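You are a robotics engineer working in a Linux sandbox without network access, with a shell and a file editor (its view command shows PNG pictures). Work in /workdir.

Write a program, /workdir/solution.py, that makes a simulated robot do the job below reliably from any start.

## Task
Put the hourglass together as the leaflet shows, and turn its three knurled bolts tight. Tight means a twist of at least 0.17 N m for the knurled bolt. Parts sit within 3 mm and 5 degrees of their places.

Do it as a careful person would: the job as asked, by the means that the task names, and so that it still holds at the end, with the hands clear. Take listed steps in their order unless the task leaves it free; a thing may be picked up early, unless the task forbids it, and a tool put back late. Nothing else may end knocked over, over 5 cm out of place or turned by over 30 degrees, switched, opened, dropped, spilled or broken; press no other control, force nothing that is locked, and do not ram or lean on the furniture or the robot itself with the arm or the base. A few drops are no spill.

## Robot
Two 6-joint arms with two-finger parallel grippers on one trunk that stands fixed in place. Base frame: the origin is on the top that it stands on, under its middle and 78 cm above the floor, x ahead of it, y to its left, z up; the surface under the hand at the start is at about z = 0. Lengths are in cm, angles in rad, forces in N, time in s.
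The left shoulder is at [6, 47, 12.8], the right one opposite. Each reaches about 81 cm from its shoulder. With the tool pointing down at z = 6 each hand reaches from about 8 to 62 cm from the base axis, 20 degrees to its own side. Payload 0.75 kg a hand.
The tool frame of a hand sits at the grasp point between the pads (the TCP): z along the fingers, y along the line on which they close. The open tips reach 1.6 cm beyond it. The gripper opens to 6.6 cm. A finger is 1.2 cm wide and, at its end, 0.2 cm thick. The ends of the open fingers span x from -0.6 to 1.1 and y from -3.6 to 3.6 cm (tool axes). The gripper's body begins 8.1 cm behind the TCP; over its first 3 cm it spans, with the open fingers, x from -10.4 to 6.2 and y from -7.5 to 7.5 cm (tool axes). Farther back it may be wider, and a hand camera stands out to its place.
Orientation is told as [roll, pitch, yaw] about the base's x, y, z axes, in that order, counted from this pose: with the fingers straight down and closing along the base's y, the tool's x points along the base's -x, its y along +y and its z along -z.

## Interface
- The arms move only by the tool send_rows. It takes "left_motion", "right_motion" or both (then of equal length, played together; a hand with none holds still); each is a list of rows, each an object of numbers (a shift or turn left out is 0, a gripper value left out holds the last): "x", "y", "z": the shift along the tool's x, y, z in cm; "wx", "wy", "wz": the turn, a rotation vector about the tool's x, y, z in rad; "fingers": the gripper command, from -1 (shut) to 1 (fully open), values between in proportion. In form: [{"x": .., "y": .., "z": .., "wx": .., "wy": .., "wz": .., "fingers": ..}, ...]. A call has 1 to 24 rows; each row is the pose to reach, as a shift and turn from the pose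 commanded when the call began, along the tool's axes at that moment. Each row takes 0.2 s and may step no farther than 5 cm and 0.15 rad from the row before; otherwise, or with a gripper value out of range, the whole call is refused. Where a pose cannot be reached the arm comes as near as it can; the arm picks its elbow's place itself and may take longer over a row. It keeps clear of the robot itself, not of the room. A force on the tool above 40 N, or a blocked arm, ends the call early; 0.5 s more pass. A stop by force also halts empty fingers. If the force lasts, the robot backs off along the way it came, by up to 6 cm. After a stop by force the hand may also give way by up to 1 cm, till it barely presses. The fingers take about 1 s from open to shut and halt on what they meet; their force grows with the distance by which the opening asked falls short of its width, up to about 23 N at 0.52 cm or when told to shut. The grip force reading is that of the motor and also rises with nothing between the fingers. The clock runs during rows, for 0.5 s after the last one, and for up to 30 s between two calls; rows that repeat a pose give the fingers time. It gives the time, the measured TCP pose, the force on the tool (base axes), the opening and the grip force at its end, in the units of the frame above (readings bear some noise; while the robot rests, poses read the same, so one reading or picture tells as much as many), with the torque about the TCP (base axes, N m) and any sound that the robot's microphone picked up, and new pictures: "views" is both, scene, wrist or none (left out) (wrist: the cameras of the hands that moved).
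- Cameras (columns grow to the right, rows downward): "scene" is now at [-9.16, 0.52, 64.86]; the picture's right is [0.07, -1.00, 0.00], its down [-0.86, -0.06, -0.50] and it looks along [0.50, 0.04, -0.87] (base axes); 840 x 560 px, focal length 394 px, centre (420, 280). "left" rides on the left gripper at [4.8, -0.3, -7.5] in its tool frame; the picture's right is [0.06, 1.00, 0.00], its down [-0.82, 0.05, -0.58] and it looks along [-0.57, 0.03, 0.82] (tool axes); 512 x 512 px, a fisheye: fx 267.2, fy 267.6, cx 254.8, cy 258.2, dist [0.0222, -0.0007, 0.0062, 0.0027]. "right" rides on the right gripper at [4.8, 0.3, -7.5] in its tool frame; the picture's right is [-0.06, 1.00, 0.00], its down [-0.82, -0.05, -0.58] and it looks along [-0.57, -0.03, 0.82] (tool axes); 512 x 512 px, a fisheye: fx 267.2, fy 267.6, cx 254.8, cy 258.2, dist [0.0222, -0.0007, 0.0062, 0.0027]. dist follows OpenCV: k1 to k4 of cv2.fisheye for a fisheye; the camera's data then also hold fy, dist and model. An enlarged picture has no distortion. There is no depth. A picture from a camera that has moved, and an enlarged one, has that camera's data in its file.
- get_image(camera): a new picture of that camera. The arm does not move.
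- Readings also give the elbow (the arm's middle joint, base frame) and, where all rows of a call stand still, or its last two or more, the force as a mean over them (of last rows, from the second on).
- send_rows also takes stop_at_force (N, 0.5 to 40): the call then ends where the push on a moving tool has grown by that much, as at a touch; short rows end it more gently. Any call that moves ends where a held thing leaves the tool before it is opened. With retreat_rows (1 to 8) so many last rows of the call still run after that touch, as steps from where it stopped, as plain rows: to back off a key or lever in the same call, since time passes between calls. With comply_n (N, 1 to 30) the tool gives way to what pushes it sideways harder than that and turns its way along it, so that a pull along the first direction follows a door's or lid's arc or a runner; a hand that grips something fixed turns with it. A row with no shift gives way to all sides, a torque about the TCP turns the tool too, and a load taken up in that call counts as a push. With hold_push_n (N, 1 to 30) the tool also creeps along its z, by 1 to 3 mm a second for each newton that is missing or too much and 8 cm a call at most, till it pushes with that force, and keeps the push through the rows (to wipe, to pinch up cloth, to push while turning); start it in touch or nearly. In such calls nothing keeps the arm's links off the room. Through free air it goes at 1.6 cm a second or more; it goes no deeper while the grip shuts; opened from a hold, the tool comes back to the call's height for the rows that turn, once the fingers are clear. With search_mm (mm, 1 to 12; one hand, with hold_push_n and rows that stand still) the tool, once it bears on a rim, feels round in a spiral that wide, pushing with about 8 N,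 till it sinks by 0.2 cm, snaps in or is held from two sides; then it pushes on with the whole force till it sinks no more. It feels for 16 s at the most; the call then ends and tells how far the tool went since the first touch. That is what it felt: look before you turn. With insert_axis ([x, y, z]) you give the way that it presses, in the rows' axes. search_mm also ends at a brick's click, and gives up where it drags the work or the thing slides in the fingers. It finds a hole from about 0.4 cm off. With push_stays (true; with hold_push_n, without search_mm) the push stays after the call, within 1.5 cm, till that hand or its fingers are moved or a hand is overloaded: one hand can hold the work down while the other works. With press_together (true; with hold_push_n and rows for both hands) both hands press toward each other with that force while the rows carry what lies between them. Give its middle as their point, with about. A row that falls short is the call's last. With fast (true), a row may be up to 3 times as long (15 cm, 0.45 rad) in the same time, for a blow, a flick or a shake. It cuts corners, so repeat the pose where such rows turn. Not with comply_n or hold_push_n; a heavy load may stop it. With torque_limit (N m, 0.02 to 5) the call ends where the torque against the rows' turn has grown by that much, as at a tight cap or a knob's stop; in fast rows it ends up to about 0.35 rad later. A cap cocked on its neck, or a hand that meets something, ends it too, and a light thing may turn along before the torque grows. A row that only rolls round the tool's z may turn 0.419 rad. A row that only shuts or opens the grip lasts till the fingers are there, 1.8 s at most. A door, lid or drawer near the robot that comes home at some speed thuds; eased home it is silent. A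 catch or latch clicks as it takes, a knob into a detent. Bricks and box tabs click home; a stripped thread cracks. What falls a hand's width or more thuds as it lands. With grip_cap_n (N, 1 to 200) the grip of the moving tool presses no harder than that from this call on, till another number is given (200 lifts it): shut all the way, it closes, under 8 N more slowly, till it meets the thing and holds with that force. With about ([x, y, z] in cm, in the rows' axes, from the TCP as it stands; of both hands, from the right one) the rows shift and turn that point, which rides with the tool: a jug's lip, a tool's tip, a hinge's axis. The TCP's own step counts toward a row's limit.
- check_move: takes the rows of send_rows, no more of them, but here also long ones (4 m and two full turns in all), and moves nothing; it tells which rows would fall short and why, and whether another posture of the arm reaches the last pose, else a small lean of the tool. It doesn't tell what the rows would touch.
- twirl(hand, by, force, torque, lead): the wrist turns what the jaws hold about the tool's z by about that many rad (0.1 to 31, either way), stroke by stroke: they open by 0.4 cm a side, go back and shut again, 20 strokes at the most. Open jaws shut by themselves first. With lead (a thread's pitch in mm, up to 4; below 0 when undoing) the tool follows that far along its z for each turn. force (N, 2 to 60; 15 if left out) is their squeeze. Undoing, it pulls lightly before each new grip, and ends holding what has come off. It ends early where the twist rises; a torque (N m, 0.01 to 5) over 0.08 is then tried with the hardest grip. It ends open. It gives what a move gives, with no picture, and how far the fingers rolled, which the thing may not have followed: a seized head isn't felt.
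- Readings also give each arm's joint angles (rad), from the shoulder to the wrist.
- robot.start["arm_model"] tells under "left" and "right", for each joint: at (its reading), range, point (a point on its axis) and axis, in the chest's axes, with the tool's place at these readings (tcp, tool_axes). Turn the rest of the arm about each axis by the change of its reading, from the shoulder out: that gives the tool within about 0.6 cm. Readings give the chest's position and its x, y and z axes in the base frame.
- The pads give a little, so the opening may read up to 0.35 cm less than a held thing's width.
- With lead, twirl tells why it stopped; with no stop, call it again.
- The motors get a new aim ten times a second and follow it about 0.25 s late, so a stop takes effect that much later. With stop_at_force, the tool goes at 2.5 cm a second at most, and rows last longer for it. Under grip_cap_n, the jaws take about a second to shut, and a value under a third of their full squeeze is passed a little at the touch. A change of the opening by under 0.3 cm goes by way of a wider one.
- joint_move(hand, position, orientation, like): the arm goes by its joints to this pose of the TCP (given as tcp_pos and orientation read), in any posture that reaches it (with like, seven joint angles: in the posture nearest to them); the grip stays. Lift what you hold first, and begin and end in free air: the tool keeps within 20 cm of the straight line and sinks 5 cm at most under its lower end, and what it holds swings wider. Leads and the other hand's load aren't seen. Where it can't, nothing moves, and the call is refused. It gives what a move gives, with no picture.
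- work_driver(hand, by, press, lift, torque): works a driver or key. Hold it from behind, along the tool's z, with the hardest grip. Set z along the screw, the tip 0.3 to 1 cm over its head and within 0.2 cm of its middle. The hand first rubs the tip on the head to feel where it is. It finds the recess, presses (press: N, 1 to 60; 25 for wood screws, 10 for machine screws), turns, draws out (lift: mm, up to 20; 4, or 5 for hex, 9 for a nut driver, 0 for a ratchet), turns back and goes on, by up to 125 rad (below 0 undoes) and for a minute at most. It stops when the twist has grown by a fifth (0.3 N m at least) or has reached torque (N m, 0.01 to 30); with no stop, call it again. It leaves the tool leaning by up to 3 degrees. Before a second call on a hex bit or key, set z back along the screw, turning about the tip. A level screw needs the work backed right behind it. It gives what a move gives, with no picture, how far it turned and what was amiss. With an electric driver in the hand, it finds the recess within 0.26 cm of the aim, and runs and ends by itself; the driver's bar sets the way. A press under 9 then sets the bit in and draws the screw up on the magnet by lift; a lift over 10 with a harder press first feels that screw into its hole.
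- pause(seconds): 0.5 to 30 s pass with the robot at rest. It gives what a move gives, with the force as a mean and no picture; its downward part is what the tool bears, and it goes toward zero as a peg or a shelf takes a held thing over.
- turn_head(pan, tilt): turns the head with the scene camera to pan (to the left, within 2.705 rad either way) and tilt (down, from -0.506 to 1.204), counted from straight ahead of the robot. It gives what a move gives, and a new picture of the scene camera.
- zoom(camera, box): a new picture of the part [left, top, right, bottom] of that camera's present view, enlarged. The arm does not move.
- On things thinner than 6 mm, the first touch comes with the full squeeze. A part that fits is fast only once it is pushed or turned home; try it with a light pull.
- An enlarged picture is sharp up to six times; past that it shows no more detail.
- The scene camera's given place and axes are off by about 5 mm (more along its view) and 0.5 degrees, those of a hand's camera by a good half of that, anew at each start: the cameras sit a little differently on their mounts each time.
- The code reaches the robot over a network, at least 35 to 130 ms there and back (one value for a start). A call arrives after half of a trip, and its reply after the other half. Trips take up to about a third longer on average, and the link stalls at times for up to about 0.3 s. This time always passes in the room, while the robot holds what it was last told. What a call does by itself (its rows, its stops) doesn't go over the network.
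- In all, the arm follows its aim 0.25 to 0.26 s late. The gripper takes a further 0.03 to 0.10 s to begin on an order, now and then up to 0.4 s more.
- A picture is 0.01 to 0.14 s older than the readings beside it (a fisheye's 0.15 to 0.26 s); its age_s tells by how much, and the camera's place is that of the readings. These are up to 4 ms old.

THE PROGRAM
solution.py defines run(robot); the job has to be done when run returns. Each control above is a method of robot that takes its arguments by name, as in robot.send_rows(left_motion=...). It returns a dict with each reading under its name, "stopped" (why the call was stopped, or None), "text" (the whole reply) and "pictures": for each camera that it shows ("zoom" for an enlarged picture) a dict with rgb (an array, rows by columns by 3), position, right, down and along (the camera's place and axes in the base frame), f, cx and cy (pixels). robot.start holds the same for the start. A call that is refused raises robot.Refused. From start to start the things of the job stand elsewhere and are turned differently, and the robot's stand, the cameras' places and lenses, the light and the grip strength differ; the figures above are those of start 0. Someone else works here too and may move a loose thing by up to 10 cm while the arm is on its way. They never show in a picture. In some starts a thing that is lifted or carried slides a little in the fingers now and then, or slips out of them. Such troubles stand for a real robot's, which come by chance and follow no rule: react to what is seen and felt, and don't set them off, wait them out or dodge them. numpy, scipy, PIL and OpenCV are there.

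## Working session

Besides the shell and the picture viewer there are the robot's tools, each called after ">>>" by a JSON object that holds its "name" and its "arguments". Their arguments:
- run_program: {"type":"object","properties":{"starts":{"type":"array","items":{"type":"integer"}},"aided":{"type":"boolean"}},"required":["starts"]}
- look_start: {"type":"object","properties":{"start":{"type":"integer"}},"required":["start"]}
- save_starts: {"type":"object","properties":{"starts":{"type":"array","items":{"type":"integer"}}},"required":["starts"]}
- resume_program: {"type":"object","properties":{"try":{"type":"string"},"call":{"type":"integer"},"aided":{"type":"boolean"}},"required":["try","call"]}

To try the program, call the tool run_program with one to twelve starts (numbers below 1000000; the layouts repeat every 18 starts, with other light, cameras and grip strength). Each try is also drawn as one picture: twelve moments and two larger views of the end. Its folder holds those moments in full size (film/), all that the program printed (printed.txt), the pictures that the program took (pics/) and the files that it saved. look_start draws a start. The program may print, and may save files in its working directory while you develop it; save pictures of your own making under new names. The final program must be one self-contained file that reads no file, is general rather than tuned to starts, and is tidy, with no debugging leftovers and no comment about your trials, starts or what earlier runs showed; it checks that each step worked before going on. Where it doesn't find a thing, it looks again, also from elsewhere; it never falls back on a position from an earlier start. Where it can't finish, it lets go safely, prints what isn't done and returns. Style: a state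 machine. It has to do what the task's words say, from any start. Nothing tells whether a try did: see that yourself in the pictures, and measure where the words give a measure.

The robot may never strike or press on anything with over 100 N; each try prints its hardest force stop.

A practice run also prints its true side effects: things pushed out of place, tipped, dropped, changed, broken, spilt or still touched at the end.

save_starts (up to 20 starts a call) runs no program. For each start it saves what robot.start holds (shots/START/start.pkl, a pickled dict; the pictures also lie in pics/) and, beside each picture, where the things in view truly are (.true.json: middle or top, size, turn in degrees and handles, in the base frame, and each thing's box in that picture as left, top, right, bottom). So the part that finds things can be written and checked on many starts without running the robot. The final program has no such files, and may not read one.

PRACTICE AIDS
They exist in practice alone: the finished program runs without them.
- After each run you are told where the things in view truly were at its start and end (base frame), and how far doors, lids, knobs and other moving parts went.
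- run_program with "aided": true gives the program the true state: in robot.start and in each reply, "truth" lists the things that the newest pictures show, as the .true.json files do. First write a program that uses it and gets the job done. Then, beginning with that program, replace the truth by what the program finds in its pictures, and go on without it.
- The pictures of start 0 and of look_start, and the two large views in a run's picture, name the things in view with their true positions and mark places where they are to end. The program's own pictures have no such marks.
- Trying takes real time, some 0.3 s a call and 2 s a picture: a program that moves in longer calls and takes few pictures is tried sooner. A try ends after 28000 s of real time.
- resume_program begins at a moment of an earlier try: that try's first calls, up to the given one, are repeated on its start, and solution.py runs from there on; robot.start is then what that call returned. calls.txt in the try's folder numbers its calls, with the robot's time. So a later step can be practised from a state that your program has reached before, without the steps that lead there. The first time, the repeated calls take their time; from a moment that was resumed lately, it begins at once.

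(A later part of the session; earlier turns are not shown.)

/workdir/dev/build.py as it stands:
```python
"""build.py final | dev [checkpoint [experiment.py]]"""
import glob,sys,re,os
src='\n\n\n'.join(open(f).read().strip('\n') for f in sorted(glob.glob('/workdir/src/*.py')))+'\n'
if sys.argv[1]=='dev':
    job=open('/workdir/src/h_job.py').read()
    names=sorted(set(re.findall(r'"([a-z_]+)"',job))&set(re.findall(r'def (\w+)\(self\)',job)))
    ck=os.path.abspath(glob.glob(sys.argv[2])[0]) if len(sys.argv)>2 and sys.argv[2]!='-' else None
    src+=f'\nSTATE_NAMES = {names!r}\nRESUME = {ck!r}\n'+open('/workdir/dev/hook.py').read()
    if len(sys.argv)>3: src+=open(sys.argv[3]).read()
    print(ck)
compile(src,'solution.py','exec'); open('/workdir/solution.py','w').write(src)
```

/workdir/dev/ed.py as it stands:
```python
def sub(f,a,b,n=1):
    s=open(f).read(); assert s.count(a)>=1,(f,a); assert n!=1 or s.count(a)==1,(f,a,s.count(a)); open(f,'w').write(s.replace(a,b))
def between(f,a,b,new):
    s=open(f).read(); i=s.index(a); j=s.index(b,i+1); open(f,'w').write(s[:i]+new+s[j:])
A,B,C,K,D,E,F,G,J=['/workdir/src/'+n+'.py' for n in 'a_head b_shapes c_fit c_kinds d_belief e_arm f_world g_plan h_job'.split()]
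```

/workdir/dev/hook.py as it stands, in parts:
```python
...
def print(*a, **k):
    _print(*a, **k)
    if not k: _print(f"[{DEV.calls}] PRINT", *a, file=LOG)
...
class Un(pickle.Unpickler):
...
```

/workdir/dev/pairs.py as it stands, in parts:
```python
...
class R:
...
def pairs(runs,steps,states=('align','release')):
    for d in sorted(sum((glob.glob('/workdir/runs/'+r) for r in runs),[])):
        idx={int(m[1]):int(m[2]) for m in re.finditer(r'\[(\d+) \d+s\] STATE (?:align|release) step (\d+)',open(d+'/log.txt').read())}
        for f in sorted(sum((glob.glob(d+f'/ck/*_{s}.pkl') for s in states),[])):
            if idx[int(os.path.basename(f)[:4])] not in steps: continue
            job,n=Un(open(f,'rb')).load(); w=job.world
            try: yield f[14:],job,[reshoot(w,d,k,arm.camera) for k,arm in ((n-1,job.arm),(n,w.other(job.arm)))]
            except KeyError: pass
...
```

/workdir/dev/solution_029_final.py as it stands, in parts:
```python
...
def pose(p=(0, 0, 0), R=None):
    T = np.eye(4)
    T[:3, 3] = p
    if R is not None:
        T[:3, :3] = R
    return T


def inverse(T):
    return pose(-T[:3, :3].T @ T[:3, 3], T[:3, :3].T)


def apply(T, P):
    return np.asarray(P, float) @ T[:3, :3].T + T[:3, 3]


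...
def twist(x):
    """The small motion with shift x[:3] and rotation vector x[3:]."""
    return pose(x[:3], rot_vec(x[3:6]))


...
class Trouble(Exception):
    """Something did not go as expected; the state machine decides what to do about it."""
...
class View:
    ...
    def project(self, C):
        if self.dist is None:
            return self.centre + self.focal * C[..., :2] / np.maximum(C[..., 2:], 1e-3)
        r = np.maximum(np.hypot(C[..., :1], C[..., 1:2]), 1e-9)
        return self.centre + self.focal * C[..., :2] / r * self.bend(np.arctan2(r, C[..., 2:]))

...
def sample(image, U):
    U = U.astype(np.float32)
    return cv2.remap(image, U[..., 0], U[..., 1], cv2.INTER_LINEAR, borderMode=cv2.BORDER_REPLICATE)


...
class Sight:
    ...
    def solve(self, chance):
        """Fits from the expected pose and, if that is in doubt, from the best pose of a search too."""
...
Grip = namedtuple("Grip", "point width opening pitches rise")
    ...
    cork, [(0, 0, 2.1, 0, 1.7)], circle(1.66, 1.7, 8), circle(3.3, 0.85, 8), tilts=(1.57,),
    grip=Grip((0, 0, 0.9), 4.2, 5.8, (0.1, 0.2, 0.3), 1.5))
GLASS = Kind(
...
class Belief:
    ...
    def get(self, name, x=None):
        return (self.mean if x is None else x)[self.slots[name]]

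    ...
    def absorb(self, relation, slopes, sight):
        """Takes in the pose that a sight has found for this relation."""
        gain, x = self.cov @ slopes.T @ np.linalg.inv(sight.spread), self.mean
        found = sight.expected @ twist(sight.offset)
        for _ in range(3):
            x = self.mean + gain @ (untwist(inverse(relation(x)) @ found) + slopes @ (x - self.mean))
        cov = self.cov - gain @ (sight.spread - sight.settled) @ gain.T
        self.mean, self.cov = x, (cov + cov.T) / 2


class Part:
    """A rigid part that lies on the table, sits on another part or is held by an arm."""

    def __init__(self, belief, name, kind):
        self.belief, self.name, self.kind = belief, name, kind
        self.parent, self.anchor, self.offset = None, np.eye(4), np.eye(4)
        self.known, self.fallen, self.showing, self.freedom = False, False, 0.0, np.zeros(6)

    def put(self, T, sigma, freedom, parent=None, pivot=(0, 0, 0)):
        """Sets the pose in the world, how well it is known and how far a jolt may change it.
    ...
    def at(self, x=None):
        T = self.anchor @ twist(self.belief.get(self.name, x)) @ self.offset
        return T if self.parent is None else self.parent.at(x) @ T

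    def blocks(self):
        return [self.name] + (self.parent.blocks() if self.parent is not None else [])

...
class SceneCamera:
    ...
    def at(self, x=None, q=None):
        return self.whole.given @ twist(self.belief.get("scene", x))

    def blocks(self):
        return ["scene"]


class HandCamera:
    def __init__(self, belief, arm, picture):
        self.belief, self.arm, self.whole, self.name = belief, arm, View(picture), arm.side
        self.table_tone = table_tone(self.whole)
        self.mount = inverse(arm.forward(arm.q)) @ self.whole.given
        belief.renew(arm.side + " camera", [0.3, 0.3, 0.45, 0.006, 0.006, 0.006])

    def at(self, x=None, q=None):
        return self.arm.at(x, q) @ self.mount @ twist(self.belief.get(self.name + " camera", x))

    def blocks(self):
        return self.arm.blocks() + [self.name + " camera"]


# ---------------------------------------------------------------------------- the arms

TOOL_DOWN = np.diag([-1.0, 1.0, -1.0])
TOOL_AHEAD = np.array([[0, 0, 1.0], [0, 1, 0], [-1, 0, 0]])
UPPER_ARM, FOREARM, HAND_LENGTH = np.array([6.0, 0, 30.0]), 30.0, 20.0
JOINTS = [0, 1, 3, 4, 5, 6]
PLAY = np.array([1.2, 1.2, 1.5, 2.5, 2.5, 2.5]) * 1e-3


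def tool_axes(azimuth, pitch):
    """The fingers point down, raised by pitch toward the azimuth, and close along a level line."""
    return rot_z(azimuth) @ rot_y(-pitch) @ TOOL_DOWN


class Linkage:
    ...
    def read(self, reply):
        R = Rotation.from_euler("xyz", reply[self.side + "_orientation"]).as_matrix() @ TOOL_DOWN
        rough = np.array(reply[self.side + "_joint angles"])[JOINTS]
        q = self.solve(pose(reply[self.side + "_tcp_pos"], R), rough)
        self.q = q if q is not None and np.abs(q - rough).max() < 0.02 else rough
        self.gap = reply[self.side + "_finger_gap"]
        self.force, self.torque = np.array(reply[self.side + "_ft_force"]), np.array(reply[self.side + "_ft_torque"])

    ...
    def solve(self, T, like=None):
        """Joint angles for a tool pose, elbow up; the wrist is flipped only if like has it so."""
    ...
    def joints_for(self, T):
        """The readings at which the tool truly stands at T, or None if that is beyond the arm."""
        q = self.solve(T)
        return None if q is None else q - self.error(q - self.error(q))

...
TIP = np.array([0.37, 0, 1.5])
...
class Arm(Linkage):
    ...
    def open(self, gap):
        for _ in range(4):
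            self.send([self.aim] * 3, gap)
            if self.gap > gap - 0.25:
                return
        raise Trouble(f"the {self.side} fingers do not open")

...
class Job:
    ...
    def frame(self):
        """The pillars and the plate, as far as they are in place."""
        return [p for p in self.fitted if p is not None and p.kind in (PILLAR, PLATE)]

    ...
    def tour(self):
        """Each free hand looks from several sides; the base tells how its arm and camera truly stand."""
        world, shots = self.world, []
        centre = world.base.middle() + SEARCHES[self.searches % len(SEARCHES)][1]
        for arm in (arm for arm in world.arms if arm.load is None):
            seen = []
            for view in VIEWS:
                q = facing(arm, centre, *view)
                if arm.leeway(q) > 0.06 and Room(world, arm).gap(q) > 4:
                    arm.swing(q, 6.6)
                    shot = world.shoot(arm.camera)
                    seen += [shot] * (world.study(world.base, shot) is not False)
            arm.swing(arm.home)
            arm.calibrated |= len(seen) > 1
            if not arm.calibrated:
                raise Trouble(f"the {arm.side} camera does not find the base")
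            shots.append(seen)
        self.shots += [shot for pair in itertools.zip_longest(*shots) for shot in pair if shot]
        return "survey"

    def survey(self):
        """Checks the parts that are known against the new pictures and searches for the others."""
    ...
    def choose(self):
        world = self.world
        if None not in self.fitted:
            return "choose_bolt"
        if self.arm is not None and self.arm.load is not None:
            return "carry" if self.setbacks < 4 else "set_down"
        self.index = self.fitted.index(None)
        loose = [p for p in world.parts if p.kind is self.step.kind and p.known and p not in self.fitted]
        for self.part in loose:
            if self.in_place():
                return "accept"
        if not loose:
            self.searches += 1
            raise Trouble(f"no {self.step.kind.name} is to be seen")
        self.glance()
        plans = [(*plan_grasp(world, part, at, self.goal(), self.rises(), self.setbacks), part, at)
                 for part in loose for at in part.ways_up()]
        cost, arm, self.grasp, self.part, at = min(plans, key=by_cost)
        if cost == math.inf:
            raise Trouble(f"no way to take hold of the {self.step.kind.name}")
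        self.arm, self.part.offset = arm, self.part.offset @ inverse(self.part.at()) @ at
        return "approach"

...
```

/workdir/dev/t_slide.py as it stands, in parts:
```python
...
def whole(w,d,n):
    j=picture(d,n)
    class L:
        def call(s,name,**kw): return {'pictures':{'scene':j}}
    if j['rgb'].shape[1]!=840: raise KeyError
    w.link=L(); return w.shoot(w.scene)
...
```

```bash
cd /workdir; cat > /tmp/e.py <<'E'
exec(open('/workdir/dev/ed.py').read())
sub(D,'''        self.mean, self.cov = x, (cov + cov.T) / 2
''','''        self.mean, self.cov = x, (cov + cov.T) / 2

    def measure(self, name, model, value, sigma):
        """Takes in a value that the model gives from one block, unless it lies far from what is expected."""
        i, x = self.slots[name], self.get(name)
        slopes = np.array([(model(x + d) - model(x)) * 1e4 for d in 1e-4 * np.eye(len(i))]).T
        spread = slopes @ self.cov[np.ix_(i, i)] @ slopes.T + sigma ** 2 * np.eye(len(value))
        gain, miss = self.cov[:, i] @ slopes.T @ np.linalg.inv(spread), value - model(x)
        if miss @ np.linalg.solve(spread, miss) < 45:
            cov = self.cov - gain @ spread @ gain.T
            self.mean, self.cov = self.mean + gain @ miss, (cov + cov.T) / 2
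''')
sub(D,'''class HandCamera:
''','''# The corners of the wide open fingertips that face the hand's camera, in the tool's frame.
TIP_CORNERS = np.array([(0.89, -3.3, 1.49), (0.89, 3.3, 1.49)])


def finger_corner(brightness, guess, side):
    """The upper inner corner of the dark finger that shows near this pixel."""
    grid = guess + np.stack(np.meshgrid(*[np.arange(-30, 30, 0.25)] * 2), -1)
    patch = sample(brightness, grid)
    dark = patch <= np.percentile(patch, (5, 60)).mean()
    _, labels, stats, _ = cv2.connectedComponentsWithStats(dark.astype(np.uint8))
    finger = grid[labels == 1 + stats[1:, cv2.CC_STAT_AREA].argmax()]
    return finger[(finger @ (side, 1)).argmin()]


class HandCamera:
''')
sub(D,'''        return self.arm.blocks() + [self.name + " camera"]
''','''        return self.arm.blocks() + [self.name + " camera"]

    def fit_fingertips(self, views):
        """Learns how the camera sits on the hand from the open fingers, which alone stay dark in all the views."""
        def corners(error):
            return self.whole.project(apply(inverse(self.mount @ twist(error)), TIP_CORNERS)).ravel()

        brightness = cv2.GaussianBlur(np.max([view.rgb for view in views], (0, 3)).astype(np.float32), (0, 0), 0.6)
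        guesses = corners(self.belief.get(self.name + " camera")).reshape(2, 2)
        found = [finger_corner(brightness, guess, side) for guess, side in zip(guesses, (-1, 1))]
        self.belief.measure(self.name + " camera", corners, np.ravel(found), 1.0)
''')
sub(J,'''            arm.calibrated |= len(seen) > 1
            if not arm.calibrated:
                raise Trouble(f"the {arm.side} camera does not find the base")
''','''            if not arm.calibrated:
                if len(seen) < 2:
                    raise Trouble(f"the {arm.side} camera does not find the base")
                arm.camera.fit_fingertips([shot.view for shot in seen])
                arm.calibrated = True
''')
sub(J,'''        """Each free hand looks from several sides; the base tells how its arm and camera truly stand."""''','''        """Each free hand looks from several sides; the base and the fingertips tell how its camera truly stands."""''')
sub(K,'Grip((0, 0, 0.9), 4.2,','Grip((0, 0, 1.02), 4.2,')
sub(J,'''            return "carry" if self.setbacks < 4 else "set_down"
''','''            return "carry" if self.setbacks < (4 if self.part.kind.level else 2) else "set_down"
''')
E
python3 /tmp/e.py; cat > dev/t_tips3.py <<'E'
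exec(open('/workdir/dev/pairs.py').read())
rows=[]; P={0:[],1:[]}
for d in sorted(glob.glob('/workdir/runs/02[346]_*'))[int(sys.argv[1])::2]:
    f=sorted(glob.glob(d+'/ck/*_survey.pkl'))[0]; last=Un(open(sorted(glob.glob(d+'/ck/*_release.pkl'))[-1],'rb')).load()[0].world
    grips=[Un(open(g,'rb')).load()[0] for g in sorted(glob.glob(d+'/ck/*_grip.pkl'))[:2]]
    tr=json.load(open(glob.glob(d+'/pics/000_scene.true.json')[0])) if glob.glob(d+'/pics/000_scene.true.json') else None
    for use in (0,1):
        job,n=Un(open(f,'rb')).load(); w=job.world; r=[]
        for arm,a2 in zip(w.arms,last.arms):
            b=w.belief.mean.copy()
            if use: arm.camera.fit_fingertips([s.view for s in job.shots if s.camera is arm.camera])
            if use and np.array_equal(b,w.belief.mean): print('GATED',d,arm.side)
        job.survey()
        for arm,a2 in zip(w.arms,last.arms):
            last.belief.mean[last.belief.slots[arm.side+' play']]=0
            q=arm.joints_for(pose((30,-10*arm.sign,4),tool_axes(arm.sign*.9,.3)))
            rows.append((use,*(w.belief.get(arm.side+' camera')-last.belief.get(arm.side+' camera'))[:3],*(apply(arm.at(q=q),TIP)-apply(a2.at(q=q),TIP))))
        P[use].append(sum(p.known for p in w.parts))
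pickle.dump((rows,P),open('/tmp/r%s.pkl'%sys.argv[1],'wb'))
E
export OMP_NUM_THREADS=1; time (python3 dev/t_tips3.py 0 & python3 dev/t_tips3.py 1; wait); python3 - <<'E'
import pickle,numpy as np
np.set_printoptions(precision=2,suppress=True)
a,b=[pickle.load(open(f'/tmp/r{i}.pkl','rb')) for i in(0,1)]; R=np.array(a[0]+b[0])
for u in(0,1):
    r=R[R[:,0]==u,1:]; print(u,'mean',r.mean(0),'sd',r.std(0),'max',np.abs(r).max(0),'parts',a[1][u]+b[1][u])
E
```

```text
0 mean [ 0.01  0.02 -0.03 -0.04  0.06 -0.02] sd [0.06 0.11 0.14 0.12 0.1  0.13] max [0.12 0.36 0.28 0.3  0.27 0.49] parts [11, 11, 11, 11, 11, 11, 11, 11, 11, 11, 11, 11, 11, 11, 11, 11, 11, 11, 11, 11, 11, 11, 11, 11, 11, 11, 11, 11, 11, 11, 11, 11, 11]
1 mean [ 0.01  0.    0.   -0.03  0.08  0.  ] sd [0.03 0.06 0.06 0.1  0.09 0.08] max [0.1  0.16 0.23 0.28 0.28 0.24] parts [11, 11, 11, 11, 11, 11, 11, 11, 11, 11, 11, 11, 11, 11, 11, 11, 11, 11, 11, 11, 11, 11, 11, 11, 11, 11, 11, 11, 11, 11, 11, 11, 11]
real	3m1.787s
user	5m39.104s
sys	0m3.462s
```

```bash
cd /workdir; python3 dev/build.py final; python3 dev/lint.py; awk 'length>120{print FILENAME":"FNR": "length}' solution.py; diff dev/solution_029_final.py solution.py; cp solution.py dev/solution_032_final.py; cp -r src dev/src_032
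grep -n -iE "start [0-9]|trial|debug|earlier run|TODO|open\(" solution.py | grep -v "arm.open\|def open\|self.open"
```

```text
attrs never read set()
at unused {'q'}
corners free {'self'}
change free {'now', 'point'}
relation free {'shot', 'part'}
cost free {'self', 'end', 'start'}
triple blanks 0
563c563
<     grip=Grip((0, 0, 0.9), 4.2, 5.8, (0.1, 0.2, 0.3), 1.5))
---
>     grip=Grip((0, 0, 1.02), 4.2, 5.8, (0.1, 0.2, 0.3), 1.5))
659a660,669
>     def measure(self, name, model, value, sigma):
>         """Takes in a value that the model gives from one block, unless it lies far from what is expected."""
>         i, x = self.slots[name], self.get(name)
>         slopes = np.array([(model(x + d) - model(x)) * 1e4 for d in 1e-4 * np.eye(len(i))]).T
>         spread = slopes @ self.cov[np.ix_(i, i)] @ slopes.T + sigma ** 2 * np.eye(len(value))
>         gain, miss = self.cov[:, i] @ slopes.T @ np.linalg.inv(spread), value - model(x)
>         if miss @ np.linalg.solve(spread, miss) < 45:
>             cov = self.cov - gain @ spread @ gain.T
>             self.mean, self.cov = self.mean + gain @ miss, (cov + cov.T) / 2
> 
725a736,749
> # The corners of the wide open fingertips that face the hand's camera, in the tool's frame.
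> TIP_CORNERS = np.array([(0.89, -3.3, 1.49), (0.89, 3.3, 1.49)])
> 
> 
> def finger_corner(brightness, guess, side):
>     """The upper inner corner of the dark finger that shows near this pixel."""
>     grid = guess + np.stack(np.meshgrid(*[np.arange(-30, 30, 0.25)] * 2), -1)
>     patch = sample(brightness, grid)
>     dark = patch <= np.percentile(patch, (5, 60)).mean()
>     _, labels, stats, _ = cv2.connectedComponentsWithStats(dark.astype(np.uint8))
>     finger = grid[labels == 1 + stats[1:, cv2.CC_STAT_AREA].argmax()]
>     return finger[(finger @ (side, 1)).argmin()]
> 
> 
738a763,772
>     def fit_fingertips(self, views):
>         """Learns how the camera sits on the hand from the open fingers, which alone stay dark in all the views."""
>         def corners(error):
>             return self.whole.project(apply(inverse(self.mount @ twist(error)), TIP_CORNERS)).ravel()
> 
>         brightness = cv2.GaussianBlur(np.max([view.rgb for view in views], (0, 3)).astype(np.float32), (0, 0), 0.6)
>         guesses = corners(self.belief.get(self.name + " camera")).reshape(2, 2)
>         found = [finger_corner(brightness, guess, side) for guess, side in zip(guesses, (-1, 1))]
>         self.belief.measure(self.name + " camera", corners, np.ravel(found), 1.0)
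> 
1801c1835
<         """Each free hand looks from several sides; the base tells how its arm and camera truly stand."""
---
>         """Each free hand looks from several sides; the base and the fingertips tell how its camera truly stands."""
1813d1846
<             arm.calibrated |= len(seen) > 1
1815c1848,1851
<                 raise Trouble(f"the {arm.side} camera does not find the base")
---
>                 if len(seen) < 2:
>                     raise Trouble(f"the {arm.side} camera does not find the base")
>                 arm.camera.fit_fingertips([shot.view for shot in seen])
>                 arm.calibrated = True
1843c1879
<             return "carry" if self.setbacks < 4 else "set_down"
---
>             return "carry" if self.setbacks < (4 if self.part.kind.level else 2) else "set_down"
```

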